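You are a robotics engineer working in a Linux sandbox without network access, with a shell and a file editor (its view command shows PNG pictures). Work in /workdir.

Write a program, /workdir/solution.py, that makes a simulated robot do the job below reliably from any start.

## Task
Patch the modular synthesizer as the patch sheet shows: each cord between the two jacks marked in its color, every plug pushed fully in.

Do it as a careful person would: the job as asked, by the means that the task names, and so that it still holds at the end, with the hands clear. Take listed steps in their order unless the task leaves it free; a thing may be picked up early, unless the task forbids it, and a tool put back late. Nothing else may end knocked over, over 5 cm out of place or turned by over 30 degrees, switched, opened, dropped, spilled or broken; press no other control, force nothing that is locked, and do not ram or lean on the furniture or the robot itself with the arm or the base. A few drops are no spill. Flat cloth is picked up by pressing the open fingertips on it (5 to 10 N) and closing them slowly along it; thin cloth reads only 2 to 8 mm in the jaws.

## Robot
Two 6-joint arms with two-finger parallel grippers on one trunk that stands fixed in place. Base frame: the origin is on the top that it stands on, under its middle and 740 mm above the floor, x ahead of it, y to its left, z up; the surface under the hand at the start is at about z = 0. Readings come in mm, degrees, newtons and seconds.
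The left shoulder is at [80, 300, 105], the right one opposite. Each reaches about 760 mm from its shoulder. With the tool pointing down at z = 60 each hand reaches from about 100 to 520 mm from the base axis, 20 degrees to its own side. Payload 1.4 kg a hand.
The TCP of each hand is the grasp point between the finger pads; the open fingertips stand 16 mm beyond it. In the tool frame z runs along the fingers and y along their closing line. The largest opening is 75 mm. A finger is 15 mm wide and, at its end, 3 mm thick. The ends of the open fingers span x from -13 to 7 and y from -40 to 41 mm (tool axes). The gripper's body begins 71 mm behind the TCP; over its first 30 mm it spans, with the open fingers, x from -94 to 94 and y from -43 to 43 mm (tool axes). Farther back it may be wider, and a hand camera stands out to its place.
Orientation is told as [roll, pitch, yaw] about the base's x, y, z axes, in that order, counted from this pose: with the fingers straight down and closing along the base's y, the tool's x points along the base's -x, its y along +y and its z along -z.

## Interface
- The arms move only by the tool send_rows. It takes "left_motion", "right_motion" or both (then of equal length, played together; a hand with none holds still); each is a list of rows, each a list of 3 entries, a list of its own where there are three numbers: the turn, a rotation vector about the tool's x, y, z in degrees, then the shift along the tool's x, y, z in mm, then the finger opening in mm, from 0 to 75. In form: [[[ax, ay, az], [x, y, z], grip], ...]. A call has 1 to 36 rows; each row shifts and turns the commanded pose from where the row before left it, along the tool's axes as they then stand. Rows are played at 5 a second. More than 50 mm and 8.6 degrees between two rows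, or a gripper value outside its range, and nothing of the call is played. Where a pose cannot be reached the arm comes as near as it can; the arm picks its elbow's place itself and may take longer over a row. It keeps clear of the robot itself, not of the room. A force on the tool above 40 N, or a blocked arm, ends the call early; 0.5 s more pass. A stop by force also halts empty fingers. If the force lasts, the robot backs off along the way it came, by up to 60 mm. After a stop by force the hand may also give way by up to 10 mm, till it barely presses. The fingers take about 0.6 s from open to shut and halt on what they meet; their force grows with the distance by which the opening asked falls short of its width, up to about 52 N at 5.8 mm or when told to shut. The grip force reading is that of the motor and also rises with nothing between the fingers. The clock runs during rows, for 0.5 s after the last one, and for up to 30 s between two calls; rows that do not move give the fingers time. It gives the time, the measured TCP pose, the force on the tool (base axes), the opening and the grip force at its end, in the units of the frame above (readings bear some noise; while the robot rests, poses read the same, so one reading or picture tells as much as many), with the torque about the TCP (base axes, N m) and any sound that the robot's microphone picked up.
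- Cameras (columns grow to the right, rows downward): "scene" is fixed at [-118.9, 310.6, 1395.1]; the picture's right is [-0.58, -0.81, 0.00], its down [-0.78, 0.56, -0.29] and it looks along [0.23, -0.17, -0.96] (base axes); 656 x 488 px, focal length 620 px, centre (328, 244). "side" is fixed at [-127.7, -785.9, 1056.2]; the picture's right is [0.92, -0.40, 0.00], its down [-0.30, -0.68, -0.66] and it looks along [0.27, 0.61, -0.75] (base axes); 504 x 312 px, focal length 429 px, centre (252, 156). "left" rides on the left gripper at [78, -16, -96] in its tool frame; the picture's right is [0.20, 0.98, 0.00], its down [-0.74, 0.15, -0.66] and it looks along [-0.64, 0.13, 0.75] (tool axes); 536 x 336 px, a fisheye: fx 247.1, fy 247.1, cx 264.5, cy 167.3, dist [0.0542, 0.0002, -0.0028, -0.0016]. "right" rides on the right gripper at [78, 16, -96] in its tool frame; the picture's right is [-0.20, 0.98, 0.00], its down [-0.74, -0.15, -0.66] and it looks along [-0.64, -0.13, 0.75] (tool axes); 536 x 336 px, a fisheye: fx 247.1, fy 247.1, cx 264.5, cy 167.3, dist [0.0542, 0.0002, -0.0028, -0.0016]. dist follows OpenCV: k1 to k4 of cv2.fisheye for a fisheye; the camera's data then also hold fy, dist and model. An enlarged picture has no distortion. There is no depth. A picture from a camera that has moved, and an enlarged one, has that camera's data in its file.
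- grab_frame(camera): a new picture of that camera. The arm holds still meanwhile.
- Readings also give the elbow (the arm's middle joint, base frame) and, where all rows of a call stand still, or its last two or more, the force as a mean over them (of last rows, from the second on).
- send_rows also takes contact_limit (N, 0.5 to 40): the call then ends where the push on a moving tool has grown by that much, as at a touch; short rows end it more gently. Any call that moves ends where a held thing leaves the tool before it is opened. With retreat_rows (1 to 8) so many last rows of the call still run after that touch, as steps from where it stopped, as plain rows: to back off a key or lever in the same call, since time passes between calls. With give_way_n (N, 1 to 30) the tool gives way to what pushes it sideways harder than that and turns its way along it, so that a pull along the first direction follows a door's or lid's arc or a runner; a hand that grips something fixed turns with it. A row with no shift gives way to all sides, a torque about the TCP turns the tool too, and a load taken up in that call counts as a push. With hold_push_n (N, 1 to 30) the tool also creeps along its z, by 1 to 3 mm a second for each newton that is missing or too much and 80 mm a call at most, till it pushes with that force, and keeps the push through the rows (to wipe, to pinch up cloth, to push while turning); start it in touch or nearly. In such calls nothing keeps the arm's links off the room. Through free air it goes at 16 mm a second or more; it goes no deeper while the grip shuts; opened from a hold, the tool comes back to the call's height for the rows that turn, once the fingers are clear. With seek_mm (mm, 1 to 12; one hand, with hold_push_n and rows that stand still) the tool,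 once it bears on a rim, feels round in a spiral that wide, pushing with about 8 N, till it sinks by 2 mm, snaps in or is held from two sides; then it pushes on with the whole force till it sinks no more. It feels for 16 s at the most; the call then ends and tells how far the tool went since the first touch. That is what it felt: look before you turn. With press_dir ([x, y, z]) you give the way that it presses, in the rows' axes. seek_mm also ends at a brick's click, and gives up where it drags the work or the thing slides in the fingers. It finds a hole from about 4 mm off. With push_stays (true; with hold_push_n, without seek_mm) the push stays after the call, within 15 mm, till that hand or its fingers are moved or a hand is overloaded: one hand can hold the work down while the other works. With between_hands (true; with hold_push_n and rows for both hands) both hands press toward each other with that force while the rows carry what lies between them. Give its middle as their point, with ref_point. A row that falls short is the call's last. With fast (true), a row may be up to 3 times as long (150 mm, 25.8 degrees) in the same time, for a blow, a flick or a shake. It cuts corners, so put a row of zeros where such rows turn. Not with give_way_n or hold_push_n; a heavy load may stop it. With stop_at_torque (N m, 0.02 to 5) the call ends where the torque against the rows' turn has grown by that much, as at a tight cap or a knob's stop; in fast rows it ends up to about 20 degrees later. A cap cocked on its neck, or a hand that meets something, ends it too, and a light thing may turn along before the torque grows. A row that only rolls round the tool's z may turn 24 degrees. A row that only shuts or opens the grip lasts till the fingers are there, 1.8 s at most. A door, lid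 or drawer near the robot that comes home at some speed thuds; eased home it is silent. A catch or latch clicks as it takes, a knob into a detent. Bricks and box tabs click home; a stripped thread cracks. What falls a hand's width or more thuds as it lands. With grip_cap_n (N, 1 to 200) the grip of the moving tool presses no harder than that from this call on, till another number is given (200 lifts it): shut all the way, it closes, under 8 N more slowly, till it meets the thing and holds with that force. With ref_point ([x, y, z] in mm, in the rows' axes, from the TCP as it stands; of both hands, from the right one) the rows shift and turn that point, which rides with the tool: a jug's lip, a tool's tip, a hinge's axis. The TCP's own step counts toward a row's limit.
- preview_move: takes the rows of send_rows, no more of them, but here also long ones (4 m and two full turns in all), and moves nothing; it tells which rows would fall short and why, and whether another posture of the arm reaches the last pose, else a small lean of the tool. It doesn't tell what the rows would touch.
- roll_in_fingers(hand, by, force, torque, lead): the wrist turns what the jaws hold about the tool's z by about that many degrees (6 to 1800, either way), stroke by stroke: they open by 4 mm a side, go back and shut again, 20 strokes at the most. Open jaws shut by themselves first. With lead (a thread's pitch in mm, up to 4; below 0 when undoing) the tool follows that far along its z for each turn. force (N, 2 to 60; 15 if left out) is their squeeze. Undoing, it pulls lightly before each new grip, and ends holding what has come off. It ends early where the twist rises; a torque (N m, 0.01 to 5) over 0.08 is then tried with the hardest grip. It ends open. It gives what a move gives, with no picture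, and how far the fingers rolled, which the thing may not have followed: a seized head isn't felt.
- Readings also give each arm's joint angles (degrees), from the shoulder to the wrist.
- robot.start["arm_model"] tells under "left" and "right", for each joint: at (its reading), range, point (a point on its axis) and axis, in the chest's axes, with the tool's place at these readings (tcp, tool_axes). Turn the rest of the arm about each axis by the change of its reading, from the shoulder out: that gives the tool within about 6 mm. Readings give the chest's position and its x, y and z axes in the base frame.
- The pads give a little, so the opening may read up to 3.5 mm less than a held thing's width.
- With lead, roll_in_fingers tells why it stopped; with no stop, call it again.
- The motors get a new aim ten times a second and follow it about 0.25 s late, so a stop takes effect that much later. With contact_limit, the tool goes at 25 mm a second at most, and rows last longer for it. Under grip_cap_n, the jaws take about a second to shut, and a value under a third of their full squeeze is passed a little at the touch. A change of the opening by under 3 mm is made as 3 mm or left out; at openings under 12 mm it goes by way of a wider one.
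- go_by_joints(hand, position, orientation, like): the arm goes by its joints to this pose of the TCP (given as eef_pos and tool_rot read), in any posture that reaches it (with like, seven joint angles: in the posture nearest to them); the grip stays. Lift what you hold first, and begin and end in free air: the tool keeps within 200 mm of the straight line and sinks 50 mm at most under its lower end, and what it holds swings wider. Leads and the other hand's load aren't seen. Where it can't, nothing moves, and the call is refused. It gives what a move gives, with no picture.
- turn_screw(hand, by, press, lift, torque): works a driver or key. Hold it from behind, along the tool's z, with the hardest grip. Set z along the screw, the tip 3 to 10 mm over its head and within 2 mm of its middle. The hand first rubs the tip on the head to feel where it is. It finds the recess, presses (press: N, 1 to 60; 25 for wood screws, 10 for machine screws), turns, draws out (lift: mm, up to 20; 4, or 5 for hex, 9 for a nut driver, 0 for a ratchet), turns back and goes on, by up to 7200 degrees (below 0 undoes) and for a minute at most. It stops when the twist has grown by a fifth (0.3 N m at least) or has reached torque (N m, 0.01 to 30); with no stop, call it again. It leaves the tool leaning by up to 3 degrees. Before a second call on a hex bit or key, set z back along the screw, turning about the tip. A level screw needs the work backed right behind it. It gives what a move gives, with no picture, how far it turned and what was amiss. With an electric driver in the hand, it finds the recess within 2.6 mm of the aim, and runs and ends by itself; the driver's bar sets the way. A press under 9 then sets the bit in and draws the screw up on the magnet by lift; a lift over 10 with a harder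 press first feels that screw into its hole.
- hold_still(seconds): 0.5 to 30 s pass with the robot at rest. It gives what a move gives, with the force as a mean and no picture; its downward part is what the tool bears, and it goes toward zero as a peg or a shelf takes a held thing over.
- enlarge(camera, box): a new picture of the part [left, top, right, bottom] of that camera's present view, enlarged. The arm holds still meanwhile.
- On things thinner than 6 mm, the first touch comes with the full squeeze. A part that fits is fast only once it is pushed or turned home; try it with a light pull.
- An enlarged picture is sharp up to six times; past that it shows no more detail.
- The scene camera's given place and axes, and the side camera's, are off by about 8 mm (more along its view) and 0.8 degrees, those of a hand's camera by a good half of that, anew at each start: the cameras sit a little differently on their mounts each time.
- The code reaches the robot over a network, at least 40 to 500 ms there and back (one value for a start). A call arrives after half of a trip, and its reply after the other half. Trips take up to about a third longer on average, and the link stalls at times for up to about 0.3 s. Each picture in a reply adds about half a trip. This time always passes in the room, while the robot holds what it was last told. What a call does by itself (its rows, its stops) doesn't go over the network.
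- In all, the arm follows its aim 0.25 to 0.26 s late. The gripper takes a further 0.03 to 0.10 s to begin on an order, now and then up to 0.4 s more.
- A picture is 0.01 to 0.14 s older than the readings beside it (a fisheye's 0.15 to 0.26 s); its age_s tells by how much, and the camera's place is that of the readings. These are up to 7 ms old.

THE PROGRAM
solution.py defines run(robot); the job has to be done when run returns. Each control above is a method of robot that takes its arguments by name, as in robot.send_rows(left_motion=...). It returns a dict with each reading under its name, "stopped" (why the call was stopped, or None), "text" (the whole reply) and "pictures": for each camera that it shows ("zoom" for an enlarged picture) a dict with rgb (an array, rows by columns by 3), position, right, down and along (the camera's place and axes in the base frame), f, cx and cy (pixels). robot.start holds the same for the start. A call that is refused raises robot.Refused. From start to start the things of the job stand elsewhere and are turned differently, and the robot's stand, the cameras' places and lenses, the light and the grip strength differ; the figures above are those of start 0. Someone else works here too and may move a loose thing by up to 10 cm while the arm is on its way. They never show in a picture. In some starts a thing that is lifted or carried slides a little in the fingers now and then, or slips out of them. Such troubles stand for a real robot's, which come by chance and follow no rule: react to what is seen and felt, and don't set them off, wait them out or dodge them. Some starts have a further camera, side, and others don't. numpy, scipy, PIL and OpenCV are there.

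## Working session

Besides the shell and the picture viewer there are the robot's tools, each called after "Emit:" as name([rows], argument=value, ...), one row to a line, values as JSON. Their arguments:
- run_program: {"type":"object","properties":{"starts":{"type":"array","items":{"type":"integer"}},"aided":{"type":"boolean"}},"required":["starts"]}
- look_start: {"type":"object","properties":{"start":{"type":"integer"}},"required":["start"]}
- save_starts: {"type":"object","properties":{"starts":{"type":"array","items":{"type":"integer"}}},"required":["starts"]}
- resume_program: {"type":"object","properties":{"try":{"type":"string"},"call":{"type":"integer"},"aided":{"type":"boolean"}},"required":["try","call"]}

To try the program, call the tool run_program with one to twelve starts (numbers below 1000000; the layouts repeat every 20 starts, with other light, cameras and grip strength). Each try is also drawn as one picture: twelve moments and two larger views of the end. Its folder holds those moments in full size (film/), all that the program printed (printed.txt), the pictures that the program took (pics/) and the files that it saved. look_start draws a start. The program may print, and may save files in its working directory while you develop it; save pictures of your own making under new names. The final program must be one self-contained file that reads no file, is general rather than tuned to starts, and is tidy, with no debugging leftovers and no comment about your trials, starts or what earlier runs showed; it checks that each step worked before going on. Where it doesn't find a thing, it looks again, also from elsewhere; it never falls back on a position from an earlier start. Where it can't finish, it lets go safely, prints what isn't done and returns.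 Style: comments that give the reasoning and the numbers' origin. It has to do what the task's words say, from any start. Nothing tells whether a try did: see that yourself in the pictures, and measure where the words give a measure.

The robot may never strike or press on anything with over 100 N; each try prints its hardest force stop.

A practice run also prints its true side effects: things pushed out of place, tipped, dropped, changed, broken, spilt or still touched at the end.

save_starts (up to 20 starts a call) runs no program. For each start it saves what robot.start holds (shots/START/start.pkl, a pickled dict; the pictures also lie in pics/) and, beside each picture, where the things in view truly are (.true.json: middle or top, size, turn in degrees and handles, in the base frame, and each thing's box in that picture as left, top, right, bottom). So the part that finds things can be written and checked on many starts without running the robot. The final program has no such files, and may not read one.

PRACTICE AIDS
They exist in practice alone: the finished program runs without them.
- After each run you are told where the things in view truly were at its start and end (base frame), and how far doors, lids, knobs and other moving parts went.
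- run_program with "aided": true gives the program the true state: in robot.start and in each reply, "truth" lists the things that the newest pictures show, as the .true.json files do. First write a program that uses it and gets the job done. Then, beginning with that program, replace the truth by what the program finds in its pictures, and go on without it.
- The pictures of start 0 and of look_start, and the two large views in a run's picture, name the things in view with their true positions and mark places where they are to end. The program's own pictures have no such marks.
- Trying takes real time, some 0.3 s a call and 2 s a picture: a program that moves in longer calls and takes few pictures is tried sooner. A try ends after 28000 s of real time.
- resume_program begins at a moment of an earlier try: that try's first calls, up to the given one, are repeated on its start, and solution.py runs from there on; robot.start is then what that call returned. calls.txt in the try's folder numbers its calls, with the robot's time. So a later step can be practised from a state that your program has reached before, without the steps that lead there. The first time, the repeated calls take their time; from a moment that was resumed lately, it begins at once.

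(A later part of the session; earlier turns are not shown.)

Emit:
run_program(starts=[500,507,510,502,515,516], aided=true)

```text
start 500: the program ran to its end; ended at 3704 s after 2464 calls; force stops 3, the hardest at 40 N; side effects: patch orange is still touched; picture: runs/026_start500/film.png
truly, at the start (base frame, mm): red patch cord middle [389.0, -239.0, 12.0]; red patch plug middle [259.0, -228.0, 16.0], turned -86.0 degrees; red patch plug middle [262.0, -268.0, 16.0], turned -86.0 degrees; yellow patch cord middle [348.0, 330.0, 12.0]; yellow patch plug middle [218.0, 341.0, 16.0], turned -86.0 degrees; yellow patch plug middle [221.0, 301.0, 16.0], turned -86.0 degrees; blue patch cord middle [336.0, 490.0, 12.0]; blue patch plug middle [207.0, 500.0, 16.0], turned -86.0 degrees; blue patch plug middle [210.0, 461.0, 16.0], turned -86.0 degrees; green patch cord middle [342.0, 410.0, 12.0]; green patch plug middle [213.0, 421.0, 16.0], turned -86.0 degrees; green patch plug middle [215.0, 381.0, 16.0], turned -86.0 degrees; orange patch cord middle [394.0, -318.0, 12.0]; orange patch plug middle [265.0, -308.0, 16.0], turned -86.0 degrees; orange patch plug middle [268.0, -347.0, 16.0], turned -86.0 degrees; purple patch cord middle [383.0, -159.0, 12.0]
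truly, at the end (base frame, mm): red patch cord middle [309.0, 217.0, 98.0]; red patch plug middle [225.0, 229.0, 67.0], turned -64.0 degrees; red patch plug middle [265.0, 138.0, 67.0], turned -46.0 degrees; yellow patch cord middle [207.0, 83.0, 91.0]; yellow patch plug middle [258.0, 50.0, 67.0], turned -108.0 degrees; yellow patch plug middle [222.0, 185.0, 67.0], turned -93.0 degrees; blue patch cord middle [205.0, 17.0, 93.0]; blue patch plug middle [251.0, -38.0, 67.0], turned -127.0 degrees; blue patch plug middle [219.0, 141.0, 67.0], turned -114.0 degrees; green patch cord middle [199.0, -50.0, 86.0]; green patch plug middle [248.0, -82.0, 67.0], turned -127.0 degrees; green patch plug middle [212.0, 53.0, 67.0], turned -94.0 degrees; orange patch cord middle [279.0, -1.0, 96.0]; orange patch plug middle [204.0, -12.0, 68.0], turned 158.0 degrees; orange patch plug middle [361.0, -13.0, 24.0], turned -52.0 degrees; purple patch cord middle [273.0, 35.0, 98.0]

start 507: the program ran to its end; ended at 1617 s after 905 calls; force stops 0; side effects: patch red b is still touched; patch red is still touched; patch yellow is still touched; patch green is still touched; picture: runs/026_start507/film.png
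truly, at the start (base frame, mm): red patch cord middle [375.0, -240.0, 12.0]; red patch plug middle [247.0, -221.0, 16.0], turned -90.0 degrees; red patch plug middle [247.0, -261.0, 16.0], turned -90.0 degrees; yellow patch cord middle [371.0, 330.0, 12.0]; yellow patch plug middle [243.0, 349.0, 16.0], turned -90.0 degrees; yellow patch plug middle [243.0, 309.0, 16.0], turned -90.0 degrees; blue patch cord middle [370.0, 490.0, 12.0]; blue patch plug middle [242.0, 509.0, 16.0], turned -90.0 degrees; blue patch plug middle [242.0, 469.0, 16.0], turned -90.0 degrees; green patch cord middle [371.0, 411.0, 12.0]; green patch plug middle [242.0, 429.0, 16.0], turned -90.0 degrees; green patch plug middle [243.0, 389.0, 16.0], turned -90.0 degrees; orange patch cord middle [376.0, -320.0, 12.0]; orange patch plug middle [247.0, -301.0, 16.0], turned -90.0 degrees; orange patch plug middle [248.0, -341.0, 16.0], turned -90.0 degrees; purple patch cord middle [375.0, -160.0, 12.0]
truly, at the end (base frame, mm): red patch cord middle [395.0, 154.0, 86.0]; red patch plug middle [333.0, 142.0, 67.0], turned -79.0 degrees; red patch plug middle [376.0, 53.0, 67.0], turned 0.0 degrees; yellow patch cord middle [363.0, 0.0, 91.0]; yellow patch plug middle [375.0, -35.0, 67.0], turned -135.0 degrees; yellow patch plug middle [332.0, 98.0, 76.0], turned -121.0 degrees; blue patch cord middle [370.0, 490.0, 12.0]; blue patch plug middle [241.0, 509.0, 16.0], turned -89.0 degrees; blue patch plug middle [242.0, 469.0, 16.0], turned -90.0 degrees; green patch cord middle [395.0, -39.0, 96.0]; green patch plug middle [371.0, -166.0, 72.0], turned 165.0 degrees; green patch plug middle [377.0, 27.0, 77.0], turned -7.0 degrees; orange patch cord middle [375.0, -320.0, 12.0]; orange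 patch plug middle [247.0, -301.0, 16.0], turned -90.0 degrees; orange patch plug middle [247.0, -341.0, 16.0], turned -90.0 degrees; purple patch cord middle [407.0, -231.0, 12.0]

start 510: the program ran to its end; ended at 3819 s after 2018 calls; force stops 0; side effects: none; picture: runs/026_start510/film.png
truly, at the start (base frame, mm): red patch cord middle [360.0, -204.0, 12.0]; red patch plug middle [232.0, -180.0, 16.0], turned -92.0 degrees; red patch plug middle [231.0, -220.0, 16.0], turned -92.0 degrees; yellow patch cord middle [376.0, 366.0, 12.0]; yellow patch plug middle [249.0, 390.0, 16.0], turned -92.0 degrees; yellow patch plug middle [247.0, 350.0, 16.0], turned -92.0 degrees; blue patch cord middle [381.0, 526.0, 12.0]; blue patch plug middle [253.0, 550.0, 16.0], turned -92.0 degrees; blue patch plug middle [252.0, 510.0, 16.0], turned -92.0 degrees; green patch cord middle [378.0, 447.0, 12.0]; green patch plug middle [251.0, 470.0, 16.0], turned -92.0 degrees; green patch plug middle [250.0, 430.0, 16.0], turned -92.0 degrees; orange patch cord middle [358.0, -283.0, 12.0]; orange patch plug middle [230.0, -260.0, 16.0], turned -92.0 degrees; orange patch plug middle [229.0, -300.0, 16.0], turned -92.0 degrees; purple patch cord middle [362.0, -123.0, 12.0]
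truly, at the end (base frame, mm): red patch cord middle [293.0, 239.0, 94.0]; red patch plug middle [250.0, 279.0, 67.0], turned -54.0 degrees; red patch plug middle [294.0, 189.0, 67.0], turned -22.0 degrees; yellow patch cord middle [312.0, 143.0, 105.0]; yellow patch plug middle [291.0, 102.0, 67.0], turned -101.0 degrees; yellow patch plug middle [249.0, 235.0, 67.0], turned -47.0 degrees; blue patch cord middle [243.0, 68.0, 89.0]; blue patch plug middle [289.0, 14.0, 67.0], turned -108.0 degrees; blue patch plug middle [248.0, 191.0, 67.0], turned -99.0 degrees; green patch cord middle [265.0, -4.0, 89.0]; green patch plug middle [288.0, -30.0, 67.0], turned -133.0 degrees; green patch plug middle [245.0, 103.0, 67.0], turned -32.0 degrees; orange patch cord middle [402.0, 429.0, 16.0]; orange patch plug middle [438.0, 443.0, 16.0], turned -165.0 degrees; orange patch plug middle [342.0, 459.0, 16.0], turned 161.0 degrees; purple patch cord middle [292.0, 105.0, 104.0]

start 502: the program ran to its end; ended at 2028 s after 1340 calls; force stops 0; side effects: none; picture: runs/026_start502/film.png
truly, at the start (base frame, mm): red patch cord middle [319.0, -152.0, 12.0]; red patch plug middle [192.0, -127.0, 16.0], turned -92.0 degrees; red patch plug middle [190.0, -167.0, 16.0], turned -92.0 degrees; yellow patch cord middle [339.0, 418.0, 12.0]; yellow patch plug middle [212.0, 442.0, 16.0], turned -92.0 degrees; yellow patch plug middle [211.0, 402.0, 16.0], turned -92.0 degrees; blue patch cord middle [345.0, 578.0, 12.0]; blue patch plug middle [218.0, 602.0, 16.0], turned -92.0 degrees; blue patch plug middle [216.0, 562.0, 16.0], turned -92.0 degrees; green patch cord middle [342.0, 498.0, 12.0]; green patch plug middle [215.0, 522.0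, 16.0], turned -92.0 degrees; green patch plug middle [213.0, 482.0, 16.0], turned -92.0 degrees; orange patch cord middle [316.0, -232.0, 12.0]; orange patch plug middle [189.0, -207.0, 16.0], turned -92.0 degrees; orange patch plug middle [188.0, -247.0, 16.0], turned -92.0 degrees; purple patch cord middle [322.0, -72.0, 12.0]
truly, at the end (base frame, mm): red patch cord middle [284.0, 316.0, 92.0]; red patch plug middle [255.0, 242.0, 67.0], turned -91.0 degrees; red patch plug middle [212.0, 331.0, 67.0], turned -103.0 degrees; yellow patch cord middle [280.0, 201.0, 99.0]; yellow patch plug middle [252.0, 154.0, 67.0], turned -134.0 degrees; yellow patch plug middle [211.0, 287.0, 67.0], turned -24.0 degrees; blue patch cord middle [284.0, 159.0, 108.0]; blue patch plug middle [249.0, 66.0, 67.0], turned -106.0 degrees; blue patch plug middle [209.0, 244.0, 67.0], turned -49.0 degrees; green patch cord middle [285.0, 94.0, 92.0]; green patch plug middle [247.0, 22.0, 67.0], turned -84.0 degrees; green patch plug middle [206.0, 156.0, 67.0], turned -121.0 degrees; orange patch cord middle [285.0, 176.0, 102.0]; orange patch plug middle [205.0, 112.0, 67.0], turned -72.0 degrees; orange patch plug middle [254.0, 198.0, 67.0], turned -34.0 degrees; purple patch cord middle [255.0, 154.0, 113.0]

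start 515: the program ran to its end; ended at 2419 s after 1471 calls; force stops 0; side effects: none; picture: runs/026_start515/film.png
truly, at the start (base frame, mm): red patch cord middle [373.0, -97.0, 12.0]; red patch plug middle [245.0, -77.0, 16.0], turned -90.0 degrees; red patch plug middle [245.0, -117.0, 16.0], turned -90.0 degrees; yellow patch cord middle [371.0, 473.0, 12.0]; yellow patch plug middle [243.0, 493.0, 16.0], turned -90.0 degrees; yellow patch plug middle [243.0, 453.0, 16.0], turned -90.0 degrees; blue patch cord middle [370.0, 633.0, 12.0]; blue patch plug middle [242.0, 653.0, 16.0], turned -90.0 degrees; blue patch plug middle [242.0, 613.0, 16.0], turned -90.0 degrees; green patch cord middle [371.0, 553.0, 12.0]; green patch plug middle [242.0, 573.0, 16.0], turned -90.0 degrees; green patch plug middle [243.0, 533.0, 16.0], turned -90.0 degrees; orange patch cord middle [373.0, -177.0, 12.0]; orange patch plug middle [245.0, -157.0, 16.0], turned -90.0 degrees; orange patch plug middle [245.0, -197.0, 16.0], turned -90.0 degrees; purple patch cord middle [373.0, -17.0, 12.0]
truly, at the end (base frame, mm): red patch cord middle [307.0, 323.0, 78.0]; red patch plug middle [247.0, 381.0, 67.0], turned -51.0 degrees; red patch plug middle [294.0, 294.0, 67.0], turned 125.0 degrees; yellow patch cord middle [317.0, 250.0, 104.0]; yellow patch plug middle [294.0, 206.0, 67.0], turned -119.0 degrees; yellow patch plug middle [248.0, 337.0, 67.0], turned -43.0 degrees; blue patch cord middle [327.0, 209.0, 123.0]; blue patch plug middle [294.0, 118.0, 67.0], turned -133.0 degrees; blue patch plug middle [247.0, 293.0, 67.0], turned -18.0 degrees; green patch cord middle [236.0, 116.0, 79.0]; green patch plug middle [294.0, 74.0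, 67.0], turned -136.0 degrees; green patch plug middle [248.0, 205.0, 67.0], turned -94.0 degrees; orange patch cord middle [323.0, 244.0, 104.0]; orange patch plug middle [248.0, 162.0, 67.0], turned -62.0 degrees; orange patch plug middle [294.0, 250.0, 67.0], turned -84.0 degrees; purple patch cord middle [294.0, 211.0, 117.0]

start 516: the program ran to its end; ended at 2448 s after 1438 calls; force stops 1, the hardest at 40 N; side effects: none; picture: runs/026_start516/film.png
truly, at the start (base frame, mm): red patch cord middle [384.0, -145.0, 12.0]; red patch plug middle [256.0, -125.0, 16.0], turned -90.0 degrees; red patch plug middle [256.0, -165.0, 16.0], turned -90.0 degrees; yellow patch cord middle [384.0, 425.0, 12.0]; yellow patch plug middle [256.0, 445.0, 16.0], turned -90.0 degrees; yellow patch plug middle [256.0, 405.0, 16.0], turned -90.0 degrees; blue patch cord middle [384.0, 585.0, 12.0]; blue patch plug middle [256.0, 605.0, 16.0], turned -90.0 degrees; blue patch plug middle [256.0, 565.0, 16.0], turned -90.0 degrees; green patch cord middle [384.0, 505.0, 12.0]; green patch plug middle [256.0, 525.0, 16.0], turned -90.0 degrees; green patch plug middle [256.0, 485.0, 16.0], turned -90.0 degrees; orange patch cord middle [384.0, -225.0, 12.0]; orange patch plug middle [256.0, -205.0, 16.0], turned -90.0 degrees; orange patch plug middle [256.0, -245.0, 16.0], turned -90.0 degrees; purple patch cord middle [384.0, -65.0, 12.0]
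truly, at the end (base frame, mm): red patch cord middle [254.0, 327.0, 89.0]; red patch plug middle [306.0, 246.0, 67.0], turned -101.0 degrees; red patch plug middle [260.0, 334.0, 67.0], turned -99.0 degrees; yellow patch cord middle [326.0, 201.0, 103.0]; yellow patch plug middle [306.0, 158.0, 67.0], turned -132.0 degrees; yellow patch plug middle [260.0, 290.0, 67.0], turned -23.0 degrees; blue patch cord middle [334.0, 156.0, 108.0]; blue patch plug middle [306.0, 70.0, 67.0], turned -133.0 degrees; blue patch plug middle [260.0, 246.0, 67.0], turned -38.0 degrees; green patch cord middle [250.0, 59.0, 79.0]; green patch plug middle [306.0, 26.0, 67.0], turned -137.0 degrees; green patch plug middle [260.0, 158.0, 67.0], turned -156.0 degrees; orange patch cord middle [335.0, 195.0, 102.0]; orange patch plug middle [260.0, 114.0, 67.0], turned -62.0 degrees; orange patch plug middle [306.0, 202.0, 67.0], turned -40.0 degrees; purple patch cord middle [322.0, 137.0, 127.0]
```

```bash
cd /workdir; cat lg.sh; for s in 500 507; do echo "=== $s"; sh lg.sh 026_start$s | sed 's/close [0-9]* [^|]*/close/g' | cut -c1-420; done
```

```text
#!/bin/sh
# compact log: lg.sh RUN FROM TO [extra grep -v pattern]
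awk -v a=${2:-0} -v b=${3:-99999} '$1>=a && $1<=b' /workdir/runs/$1/log.txt | grep -v "settle\|picked\|TEXT\|^ *[0-9]*  *fit\|[0-9]>-*[0-9]*$\|${4:-zzzz}" | sed -e 's/  */ /g; s/\[ /[/g; s/ real [0-9]*//; s/Trying again: //; s/ w1[23]\.[0-9]//; s/pushed 14 n[0-9]/e/; s/pushed 33.5 /P/; s/\. /  /g; s/\.\]/]/g; s/^ //; s/; the commanded.*//; s/the [a-z]* arm stopped (stopped//; s/ (the readings.*//; s/ -*[0-9],-*[0-9] a/ a/; s/ s0\.[12][0-9] a-*[0-9]*//; s/back -*0\.[0-9]* [0-9]*$/b0/; s/in az/az/; s/ r-*[0-9]* z/ z/g; s/ a6[67] s0.00//' | awk '{t=$1; $1=""; if($2=="SURVEY") {$2=""; printf "\n%s%s",t,$0} else printf "|%s",substr($0,2)} END{print ""}'
=== 500
|cal [6, 6] [250 81.1 61 ]
99  1 12/12 r[10 -344 -45] az181 z12 r[9 -305 -45] az180 z11|pick r|held 4 [-7 8] a30|held 5 [-6 8] a26 s0.36 a30|held 6 [-12 16] a65 s0.30 a26 T[0]/3|enter 6|back -1.0 7|t6.4|t10.3|e 17.0|az 190
200  8 11/11 r[102 -270 -45] az234 z12|pick r|held 11 [-6 9] a10|held 12 [-7 10] a12 s0.33 a10|held 13 [-11 12] a57 s0.31 a12 T[10]/10|enter 10|b0|t1.4|t2.9|t8.0|e 19.3|az 190|Pn2 29.5 snap|b0|SEATED 10|INJECTED SHIFT from [250 81.1 61 ]|PANEL MOVED [250.1 81.1 61 ]
333  16 10/10|reach 6|back 13.25 17|took l [-2 4] az 184|enter 0|b0|t0.3|t8.3|e 15.6|e 18.7|az 190|Pn3 28.9 snap|b0|SEATED 0
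427  20 10/10 y[11 224 -45] az178 z11 y[11 265 -45] az178 z9|pick l|held 23 [-7 10] a32|held 24 [-6 9] a30|!! the yellow plug has turned in the fingers 25|lay left y[110 260 -45] az180 r0
493  26 10/10 y[76 246 -45] az201 z10 y[113 256 -45] az151 z8|pick l|held 29 [-5 6] a26|held 30 [-6 6] a25|held 31 [-10 11] a66 T[2]/1|enter 1|b0|t4.2|t9.5|e 17.0|az 180|Pn2 30.0 snap|b0|SEATED 1
608  34 9/9 y[74 229 -45] az162 z9|pick l|held 37 [-7 12] a13|held 38 [-8 13] a12|held 39 [-11 15] a57 s0.30 a12 T[8]/10|enter 12|b0|t3.2|t9.5|e 18.1|az 180|Pn3 30.2 snap|b0|SEATED 12
731  42 8/8 g[11 345 -45] az177 z10 g[10 305 -45] az179 z10|pick l|held 45 [-9 8] a33|held 46 [-8 9] a25|held 47 [-12 14] a62 T[2]/5|enter 2|b0|t4.5|t8.7|e 16.7|az 180
832  49 7/7 g[93 261 -45] az107 z7|pick l|held 52 [-8 6] a31|held 53 [-9 8] a27|!! in row 4 (left hand): the held thing left the tool|!! in row 6 (left hand): the arm was blocked (hand on something outside)|PANEL MOVED [222.3 78.2 61 ]
916  56 7/7 g[222 -1 -45] az81 z9|pick l|held 59 [-8 11] a11|held 60 [-9 13] a11|held 61 [-10 11] a53 s0.32 a11 T[14]/14|enter 15|back None 62|missed: the plug has slid in the fingers|held 63 [-9 10] a53 s0.32 a53 T[13]/12|enter 15|back None 64|missed: the plug has slid in the fingers|held 65 [-10 10] a53 s0.31 a53 T[14]/13|enter 15|back None 66|missed: the plug has slid in the fingers|held 67 [-9 10] a53 s0.32 a53 T
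1122  70 6/6|reach 2|back 13.25 71|took l [-1 5] az 180|enter 4|b0|t0.9|t9.7|e 10.0|e 18.6|az 171|Pn3 28.5 snap|b0|SEATED 4
1214  74 6/6 o[93 -375 -45] az192 z9 o[97 -413 -45] az189 z8|pick r|held 77 [-7 10] a30|held 78 [-6 9] a26|held 79 [-11 16] a62 T[3]/5|enter 5|back None 80|missed: the plug has slid in the fingers|held 81 [-10 15] a63 T[3]/4|enter 5|back None 82|missed: the plug has slid in the fingers|held 83 [-11 17] a62 T[2]/4|enter 5|back None 84|missed: the plug has slid in the fingers|held 85 [-11 17] a59 T[5]/7|enter 5|back No
1370  88 6/6 o[78 -357 -45] az99 z9 o[147 -240 -45] az113 z7|pick r|held 91 [-5 10] a30|held 92 [-5 9] a26 s0.33 a30|held 93 [-9 14] a57 s0.32 a26 T[10]/10|enter 5|back None 94|missed: the plug has slid in the fingers|held 95 [-10 13] a56 s0.32 a57 T[10]/10|enter 5|back None 96|missed: the plug has slid in the fingers|held 97 [-9 13] a55 s0.32 a56 T[11]/12|enter 5|back None 98|missed: the plug has slid in the fingers
1534  102 6/6 o[172 -294 -45] az136 z8 o[142 -212 -45] az209 z6|pick r|held 105 [-7 12] a12|held 106 [-7 13] a10|held 107 [-11 16] a65 T[1]/2|enter 14|b0|t5.1|t9.2|e 16.0|e 19.3|az 190
1644  109 5/5 o[168 -255 -45] az193 z7|pick r|held 112 [-5 8] a24|held 113 [-6 10] a22|!! in row 3 (right hand): the held thing left the tool
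1716  115 5/5 o[292 -119 -45] az259 z7|pick r|held 118 [-5 13] a-10|held 119 [-5 13] a-11 s0.30 a-10|!! in row 4 (right hand): the held thing left the tool
1797  121 5/5 o[197 -91 -44] az199 z7|pick r|held 124 [-8 10] a5 s0.32 a4|held 125 [-7 10] a2 s0.30 a5|!! in row 4 (right hand): the held thing left the tool
1877  127 5/5 o[200 16 -45] az265 z9|DRAW OUT orange|reach 14|back 11.0 128|took r [-1 6] az 200|lay right o[160 -300 -45] az180 r0
1938  129 5/6 o[170 -262 -45] az105 z10 o[155 -336 -45] az28 z6|pick r|held 132 [-5 7] a22|held 133 [-5 6] a19 s0.33 a22|held 134 [-9 12] a66 T[0]/1|enter 5|back None 135|missed: the plug has slid in the fingers|held 136 [-10 13] a60 s0.30 a66 T[5]/7|enter 5|back None 137|missed: the plug has slid in the fingers|held 138 [-10 14] a60 T[5]/7|enter 5|back None 139|missed: the plug has slid in the fingers|held 140 [-11 
2099  143 6/6 o[134 -338 -45] az247 z8 o[152 -266 -45] az331 z6|pick r|held 146 [-7 8] a23|held 147 [-7 9] a21 s0.30 a23|held 148 [-11 12] a58 s0.32 a21 T[8]/8|enter 5|back None 149|missed: the plug has slid in the fingers|held 150 [-10 10] a59 s0.31 a58 T[8]/8|enter 5|back None 151|missed: the plug has slid in the fingers|held 152 [-10 11] a58 s0.30 a59 T[8]/9|enter 5|back None 153|missed: the plug has slid in the f
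2268  157 6/6 o[66 -304 -45] az176 z6 o[138 -214 -45] az73 z4|pick r|held 160 [-8 9] a17 s0.34 a19|held 161 [-8 9] a17 s0.31 a17|!! in row 4 (right hand): the held thing left the tool
2343  163 6/6 o[-3 -302 -45] az280 z8 o[188 -143 -45] az166 z6|pick r|held 166 [2 14] a23 s0.18 w10.4 a14|!! the orange plug was not taken as it should be 167
2398  168 6/6 o[-3 -303 -45] az282 z8 o[191 -143 -45] az169 z6|pick r|held 171 [-4 11] a23|held 172 [-4 12] a22|held 173 [-8 16] a56 s0.31 a22 T[12]/11|enter 5|back None 174|missed: the plug has slid in the fingers|held 175 [-9 17] a19 T[49]/49|held 176 [-8 17] a20|!! in row 3 (right hand): the held thing left the tool
2516  178 6/6 o[165 -113 -45] az306 z8 o[-12 -241 -45] az283 z6|pick r|held 181 [-10 10] a-24 s0.08 w0.0 a-22|!! the orange plug was not taken as it should be 182
2574  183 6/6 b[-23 427 -45] az187 z10 b[-17 387 -45] az186 z10|pick l|held 186 [-7 9] a31|held 187 [-6 10] a25|held 188 [-11 16] a64 T[0]/3|enter 2|b0|t4.7|t9.4|e 16.8|az 180|Pn5 29.9 snap|b0|SEATED 2
2684  191 5/5 b[94 279 -45] az99 z9|pick l|held 194 [-6 6] a25|held 195 [-5 4] a26|held 196 [-12 11] a56 s0.31 a26 T[10]/11|enter 14|back -1.5 197|t2.0|t8.3|e 17.5|az 159|Pn4 30.0 snap|b0|SEATED 14
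2812  199 4/4 p[81 -250 -45] az189 z8 p[71 -215 -45] az192 z-0|pick r|!! in row 1 (right hand): the force on the tool passed its limit at 40 N
2860  203 3/4 p[81 -250 -45] az188 z8|close|pick r|held 207 [-7 8] a25|held 208 [-8 10] a21 s0.32 a25|held 209 [-12 15] a70 T[]/4|enter 6|back None 210|missed: the plug has slid in the fingers|held 211 [-12 13] a70 T[]/3|enter 6|back None 212|missed: the plug has slid in the fingers|held 213 [-12 14] a70 T[]/3|enter 6|back None 214|missed: the plug has slid in the fingers|held 215 [-12 12] a70 T[]/3|enter 6|back None
3021  218 4/4 p[81 -277 -45] az221 z9 p[67 -238 -45] az166 z7|pick r|held 221 [-5 9] a18 s0.31 a20|held 222 [-6 10] a13|held 223 [-9 11] a72 T[]/4|enter 6|b0|t1.4|t9.4|e 17.3|az 210|Pn3 29.5 snap|b0|SEATED 6
3132  226 3/3 p[76 -267 -45] az334 z10|pick r|held 229 [-5 9] a9|held 230 [-4 7] a8|held 231 [-9 12] a60 T[]/7|enter 3|back -2.0 232|t1.8|t7.7|e 18.3|az 181|Pn3 30.5 snap|b0|SEATED 3
3267  234 2/2 o[-14 -238 -45] az286 z10 o[168 -120 -45] az310 z8|pick r|held 237 [-3 11] a-20|held 238 [-2 11] a-21 s0.36 a-20|!! in row 3 (right hand): the held thing left the tool
3348  240 2/2 o[-12 -236 -45] az282 z9 o[199 -126 -46] az256 z7|pick l|held 243 [-10 8] a14|held 244 [-8 6] a12|held 245 [-11 8] a50 T[21]/12|enter 5|b0|t1.7|t4.0|t5.0|e 5.0|e 31.6|back None 247|missed: the plug did not go into front jack 6|held 248 [-21 3] a10 s0.10 w0.0 a52 T[]/56|!! the orange plug has turned in the fingers 249
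3487  250 1/2 o[19 -79 6] az155 z5|close|pick r|close|close|held 256 [1 11] a32 s0.06 w7.6 a31|!! the right arm stopped (fell short) 257
3547  258 1/2 o[15 -87 7] az219 z8|close|pick r|close|close|!! in row 3 (right hand): the held thing left the tool
3601  265 2/2 o[13 -86 8] az217 z10 o[-35 -208 -45] az146 z-0|pick l|held 268 [-5 7] a40 s0.18 w4.9 a39|!! the orange plug was not taken as it should be 269
3647  270 2/2 o[2 -74 7] az237 z11 o[-35 -208 -45] az146 z2|pick r|close|close|held 275 [-7 7] a32 s0.30 a32|held 276 [-7 8] a32 s0.32 a32|!! in row 1 (right hand): the held thing left the tool|CRASH ob(robot); VARIANT(s); s.work(); s.leave() // ~~~~~~^^ // File "solution.py", line 2076, in work // self.survey() // ~~~~~~~~~~~^^ // File "solution.py", line 2131, in g // if pre: pre(*a,**k) // ~~~^^^^^^^^ // File "sol
=== 507
|cal [6, 6] [251.2 82.1 61 ]
115  1 12/12 r[9 -304 -45] az177 z10 r[9 -344 -45] az178 z10|pick r|held 4 [-6 7] a27 s0.30 a31|held 5 [-6 7] a27 s0.34 a27|held 6 [-7 8] a68 s0.33 a27 T[1]/1|enter 6|back 1.25 7|t2.3|t8.1|e 16.8|az 181
244  8 11/11 r[78 -277 -45] az226 z10|pick r|held 11 [-5 9] a10 s0.31 a13|held 12 [-6 10] a9|held 13 [-12 16] a64 s0.33 a9 T[2]/4|enter 10|b0|t5.7|t1.6|t8.1|e 13.3|e 19.9|az 230|Pn3 30.3 snap|b0|SEATED 10|INJECTED SHIFT from [251.2 82.1 61 ]|PANEL MOVED [251.1 82.2 61 ]
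419  16 10/10|reach 6|back 12.0 17|took l [-2 8] az 180|enter 0|b0|t0.7|t9.8|e 17.1|az 200|Pn4 29.7 snap|b0|SEATED 0
531  20 10/10 y[9 265 -45] az179 z9 y[9 224 -45] az178 z9|pick l|held 23 [-5 8] a31 s0.31 a32|held 24 [-5 9] a24 s0.33 a31|held 25 [-6 11] a66 T[1]/1|enter 1|b0|t1.4|t8.9|e 16.9|az 180|Pn5 30.1 snap|b0|SEATED 1
670  28 9/9 y[82 231 -45] az157 z7|pick l|held 31 [-12 6] a6 s0.10 w3.5 a7|!! the yellow plug was not taken as it should be 32
730  33 9/9 y[77 231 -45] az157 z6|pick l|held 36 [-10 13] a1 s0.33 w17.6 a-1|!! the yellow plug was not taken as it should be 37
790  38 9/9 y[74 227 -45] az157 z6|pick l|held 41 [-7 14] a10|held 42 [-8 16] a10|held 43 [-12 18] a57 T[8]/10|enter 12|b0|t2.7|t10.7|e 18.2|az 179|Pn3 30.0 snap|b0|SEATED 12
934  46 8/8 g[9 345 -45] az178 z9 g[9 305 -45] az179 z9|pick l|held 49 [-5 8] a26|held 50 [-6 8] a26 s0.34 a26|held 51 [-9 13] a67 T[2]/0|enter 2|b0|t3.9|t9.9|e 17.1|az 180
1052  53 7/7 g[128 239 -45] az113 z9|pick l|held 56 [-6 9] a-14|held 57 [-6 10] a-14|!! in row 5 (left hand): the held thing left the tool
1152  59 7/7 g[180 -84 -45] az118 z8|pick r|held 62 [-7 8] a19 s0.34 a30|held 63 [-7 8] a17 s0.32 a19|held 64 [-10 11] a55 s0.32 a17 T[16]/13|enter 15|back -2.75 65|t2.1|t9.9|e 10.4|e 18.9|az 180|Pn6 24.8|back 4.75 66|!! the plug is not home in back jack 8 67
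1323  68 6/6|reach 2|back 13.5 69|took l [-3 4] az 100|enter 4|no bearings|PANEL MOVED [215.4 45.7 61 ]|missed: the synthesizer has moved|held 70 [-4 7] a58 T[10]/15|enter 4|no bearings|PANEL MOVED [273.3 -18.7 61 ]|missed: the synthesizer has moved|held 71 [-4 7] -2,-13 a84 T[11]/12|enter 3|no bearings|PANEL MOVED [299.9 5.6 61 ]|missed: the synthesizer has moved|held 72 [-3 6] a66 T[9]/9|enter 3|no bearings|PANEL M
```

```bash
cd /workdir; sh lg.sh 026_start507 1300 9999 | sed 's/close [0-9]* [^|]*/close/g' | cut -c1-2500; echo; sh lg.sh 026_start510 | sed 's/close [0-9]* [^|]*/close/g' | cut -c1-480
```

```text
|Pn6 24.8|back 4.75 66|!! the plug is not home in back jack 8 67
1323  68 6/6|reach 2|back 13.5 69|took l [-3 4] az 100|enter 4|no bearings|PANEL MOVED [215.4 45.7 61 ]|missed: the synthesizer has moved|held 70 [-4 7] a58 T[10]/15|enter 4|no bearings|PANEL MOVED [273.3 -18.7 61 ]|missed: the synthesizer has moved|held 71 [-4 7] -2,-13 a84 T[11]/12|enter 3|no bearings|PANEL MOVED [299.9 5.6 61 ]|missed: the synthesizer has moved|held 72 [-3 6] a66 T[9]/9|enter 3|no bearings|PANEL MOVED [296.4 -0.1 61 ]|missed: the synthesizer has moved|!! the green plug would not go into front jack 4 73|lay left g[205 -30 -45] az260 r0|!! in row 4 (left hand): the arm was blocked (hand on something outside)|!! the left arm stopped (fell short) 75|!! the left arm stopped (fell short) 76|!! the left arm stopped (fell short) 77|!! the left arm stopped (fell short) 78|!! the left arm stopped (fell short) 79|!! the left arm stopped (fell short) 80|!! the left arm stopped (fell short) 81|!! the left arm stopped (fell short) 82|!! the left arm stopped (fell short) 83|!! the left arm stopped (fell short) 84|!! the left arm stopped (fell short) 85|!! the left arm stopped (fell short) 86|!!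 the left arm stopped (fell short) 87|!! the left arm stopped (fell short) 88|!! the left arm stopped (fell short) 89|!! the left arm stopped (fell short) 90|!! the left arm stopped (fell short) 91|!! the left arm stopped (fell short) 92|!! the left arm stopped (fell short) 93|!! the left arm stopped (fell short) 94|!! the left arm stopped (fell short) 95|!! the left arm stopped (fell short) 96|!! the left arm stopped (fell short) 97|!! the left arm stopped (fell short) 98|!! the left arm stopped (fell short) 99|!! the left arm stopped (fell short) 100|!! the left arm stopped (fell short) 101|!! the left arm stopped (fell short) 102|!! the left arm stopped (fell short) 103|!! the left arm stopped (fell short) 104|!! the left arm stopped (fell short) 105|!! the left arm stopped (fell short) 106|!! the left arm stopped (fell short) 107|!! the left arm stopped (fell short) 108|!! the left arm stopped (fell short) 109|!! the left arm stopped (fell short) 110|!! the left arm stopped (fell short) 111|!! the left arm stopped (fell short) 112|!! the left arm stopped (fell short) 113|!! the left arm stopped (fell short) 114|!! the left arm stopped (fell short) 115|!! the left arm stopped (fell short) 116|!! the left arm stopped (fell short) 117|!! the left arm stopped (fell short) 118|!! the left arm stopped (fell short) 119|!! the left arm stopped (fell short) 120|!! th

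|cal [6, 6] [249.8 118.2 61 ]
112  1 12/12 r[9 -345 -45] az179 z9 r[10 -305 -45] az179 z9|pick r|held 4 [-9 10] a32|held 5 [-7 8] a26 s0.34 a32|held 6 [-11 13] a70 s0.31 a26 T[4]/3|enter 14|b0|t5.2|t9.2|e 16.4|az 180
234  8 11/11 r[122 -265 -45] az250 z9|pick r|held 11 [-3 10] a1|held 12 [-3 10] a0 s0.31 a1|held 13 [-7 13] a67 T[6]/6|enter 3|b0|t0.8|t1.3|t8.9|e 19.0|az 220|INJECTED SHIFT from [249.8 118.2 61 ]|PANEL MOVED [249.9 118.3 61 ]
373  15 10/10|reach 14|back 13.25 16|took l [-3 9] az 180|enter 0|b0|t0.8|t9.5|e 15.8|e 18.8|az 221|Pn3 29.1 snap|b0|SEATED 0
484  19 10/10|reach 3|back 11.75 20|took l [-2 6] az 180|enter 10|back 1.75 21|t1.7|t1.1|t0.9|t1.0|t8.9|e 16.8|az 180|Pn3 29.6 snap|b0|SEATED 10
604  23 10/10 y[11 225 -45] az176 z9 y[9 265 -45] az178 z8|pick l|held 26 [-9 9] a33 s0.30 a31|held 27 [-8 9] a26 s0.30 a33|held 28 [-11 14] a65 T[1]/2|enter 1|b0|t4.2|t10.7|e 18.0|az 220|Pn4 30.6 snap|b0|SEATED 1
736  31 9/9 y[80 228 -45] az156 z7|pick l|held 34 [-4 13] a7|held 35 [-4 13] a8|held 36 [-9 19] a64 T[3]/4|enter 12|b0|t3.3|t11.5|e 18.2|az 180|Pn3 30.6 snap|b0|SEATED 12
871  39 8/8 g[11 346 -45] az176 z8 g[9 305 -45] az178 z8|pick l|held 42 [-7 8] a27|held 43 [-7 9] a26 s0.31 a27|held 44 [-12 16] a64 s0.30 a26 T[2]/4|enter 2|b0|t4.6|t8.8|e 16.9|az 190
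983  46 7/7 g[119 252 -45] az119 z7|pick l|held 49 [-5 11] a-4|held 50 [-5 11] a-3|held 51 [-10 15] a59 s0.31 a-3 T[6]/7|enter 15|b0|t3.5|t9.8|e 18.2|az 180|Pn6 20.6|back 10.25 53|!! the plug is not home in back jack 8 54
1134  55 6/6|reach 2|back 13.0 56|took l [-3 6] az 222|enter 4|b0|t0.1|t9.8|e 16.2|az 180|Pn6 18.5|back 10.75 58|!! the plug is not home in front jack 5 59
1238  60 6/6|reach 4|back 10.5 61|took l [-2 8] az 100|enter 4|back -1.0 62|t1.6|t9.1|e 17.4|az 180|Pn3 29.2 snap|b0|SEATED 4
1338  64 6/6|reach 15|back 10.75 65|Pn3 30.4 snap|b0|SEATED 15
1393  67 6/6 o[11 -425 -45] az181 z5 o[10 -385 -45] az181 z5|pick r|held 70 [-9 9] a31|held 71 [-7 8] a23 s0.31 a31|held 72 [-10 13] a64 s0.32 a23 T[1]/3|enter 5|b0|t4.4|t1.7|t9.2|e 17.8|az 220|Pn3 31.0 snap|b0|SEATED 5
1537  75 5/5 o[92 -256 -45] az252 z4|pick r|held 78 [-6 7] a25|held 79 [-6 7] a25 s0.30 a25|held 80 [-11 11] a64 s0.30 a25 T[2]/3|enter 11|INJECTED DROP|back -2.0 81|t1.2|t1.5|t1.5|t1.5|t1.8|t1.7|t1.3|missed: the plug did not find back jack 4|held 82 [-10 12] a31 T[39]/36|held 83 [-10 13] a32|!! in row 4 (right hand): the held thing left the tool
1742  85 4/5|close|pick l|close 88|close 89|!! the orange plug is not as it was seen 90
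1787  91 4/5|close|close|pick r|close|close|!! the orange plug is not as it was seen 97
1854  98 5/5 o[137 -158 7] az161 z5|DRAW OUT orange|reach 5|b0|heard pop|took l [-3 4] az 210|lay left o[160 300 -45] az180 r0
1926  100 6/6 o[137 -158 7] az161 z5 o[175 315 -45] az135 z6|pick l|close|close|!! the orange plug is not as it was seen 104
1969  105 6/6 o[175 315 -45] az134 z6 o[77 437 -45] az105 z6|pick l|close|close|held 110 [-5 7] a28|held 111 [-6 7] a29 s0.32 a28|held 112 [-10 13] a64 T[2]/3|enter 11|b0|t3.9|t8.5|e 17.0|az 180|Pn4 30.0 snap|b0|SEATED 11
2106  115 5/5 o[112 131 7] az60 z0|!! a orange plug cannot be reached 116
2106  117 4/5|close|!! a orange plug cannot be reached 119
2147  120 4/5|close|pick r|close|close|!! the orange plug is not as it was seen 125
2214  126 4/5|DRAW OUT orange|reach 11|b0|heard pop|took l [-2 6] az 200|lay left o[160 300 -45] az180 r0
2285  128 6/6 o[73 375 -45] az273 z7 o[154 270 -45] az351 z5|pick l|held 131 [-5 6] a24|held 132 [-5 6] a23 s0.33 a24|held 133 [-12 -2] a88 T[44]/20|!! no jack is within reach 134|lay left o[110 300 -45] az180 r0
2388  135 6/6 o[173 222 -45] az21 z6 o[84 294 -45] az25 z6|pick l back|held 138 [1 9] 0,180 a179|lay left o[160 300 -45] az120 r0
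2449  139 6/6 o[171 229 -45] az34 z6 o[158 299 -45] az130 z2|pick l|held 142 [-7 8] a22|held 143 [-7 9] a19|!! in row 2 (left hand): the held thing left the tool
2530  145 6/6 o[206 57 -45] az165 z4 o[175 174 -45] az153 z1|pick l|held 148 [-3 12] a3|held 149 [-2 12] a2|held 150 [-8 17] a55 s0.31 a2 T[12]/12|enter 11|b0|t2.3|t9.9|e 16.8|az 180|Pn6 17.7|back 12.25 152|!! the plug is not home in back jack 4 153
2676  154 5/5 o[23 40 7] az82 z-0|pick l|close|close|!! the orange plug is not as it was seen 158
2717  159 5/5 o[19 39 7] az221 z-1|DRAW OUT orange|reach 11|back 12.75 160|took l [-4 6] a68 s0.00 az 202|lay left o[160 300 -45] az180 r0
2790  161 6/6 o[167 333 -45] az267 z8 o[68 326 -45] az32 z8|pick l|close|close|!! in row 4 (left hand): the held thing left the tool
2840  167 6/6 o[68 327 -45] az29 z7 o[183 336 -45] az269 z6|pick l|!! in row 4 (left hand): the held thing left the tool
2890  171 6/6 o[69 328 -45] az30 z7 o[178 332 -45] az289 z7|pick l|close|close|!! the orange plug is not as it was seen 175
2920  176 6/6 o[69 328 -45] az30 z7 o[183 323 -45] az134 z2|pick l|close|close|!! the orange plug is not as it was seen 180
2956  181 6/6 o[179 333 -45] az290 z11 o[69 328 -45] az30 z7|pick l|close|close|held 186 [-8 9] a24 s0.16 w15.7 a27|!! the orange plug was not taken as it should be 187
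3006  188 6/6 o[70 329 -45] az31 z7 o[178 336 -45] az288 z7|pick l|close|close|!! the orange plug is not as it was seen 192
3037  193 6/6 b[9 386 -45] az180 z10 b[10 425 -45] az181 z8|pick l|held 196 [-7 8] a27|held 197 [-8 8] a26 s0.34 a27|held 198 [-11 14] a64 s0.30 a26 T[0]/2|enter 2|b0|t4.7|t8.0|e 9.4|e 18.5|az 191|Pn3 29.3 snap|b0|SEATED 2
3175  201 5/5 b[100 286 -45] az80 z8|pick l|held 204 [-4 4] a20|held 205 [-4 4] a19 s0.31 a20|held 206 [-10 5] a57 T[12]/9|enter 14|b0|t-0.1|t9.5|e 9.3|e 18.5|az 180|Pn4 30.2 snap|b0|SEATED 14
3328  209 4/4 p[9 -264 -45] az179 z7 p[10 -225 -45] az179 z7|pick r|held 212 [-6 11] a30 s0.31 a27|held 213 [-5 10] a25 s0.31 a30|held 214 [-9 15] a66 T[]/2|enter 6|b0|t3.4|t10.5|e 18.5|az 210|heard pop|Pn6 -42.8 snap|no bearings|back None 216|SEATED 6|inspect 6|back None 217|back None 218|back None 219|GONE 6
3507  220 4/4 p[23 -76 7] az148 z8 p[65 -218 -45] az191 z8|pick l|held 223 [-9 13] a15 s0.37 a23|held 224 [-9 14] a14|held 225 [-14 19] a64 T[]/3|enter 6|b0|t6.7|t9.6|e 15.7|e 18.8|az 161|Pn6 26.2|back 4.25 227|!! the plug is not home in front jack 7 228
3644  229 3/3 p[73 -233 -45] az197 z8|pick r|held 232 [-8 11] a30 s0.30 a30|held 233 [-7 10] a24|held 234 [-12 17] a64 s0.30 a24 T[]/3|enter 3|back 1.0 235|t3.5|t2.0|t2.1|t1.9|t2.0|t1.9|t8.4|e 13.7|e 20.4|az 201|Pn3 30.4 snap|b0|SEATED 3|CRASH ob(robot); VARIANT(s); s.work(); s.leave() // ~~~~~~^^ // File "solution.py", line 2076, in work // self.survey() // ~~~~~~~~~~~^^ // File "solution.py", line 2131, in g // if pre: pre(*a,**k) // ~~~^^^^^^^^ // File "solution.py", line 
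```

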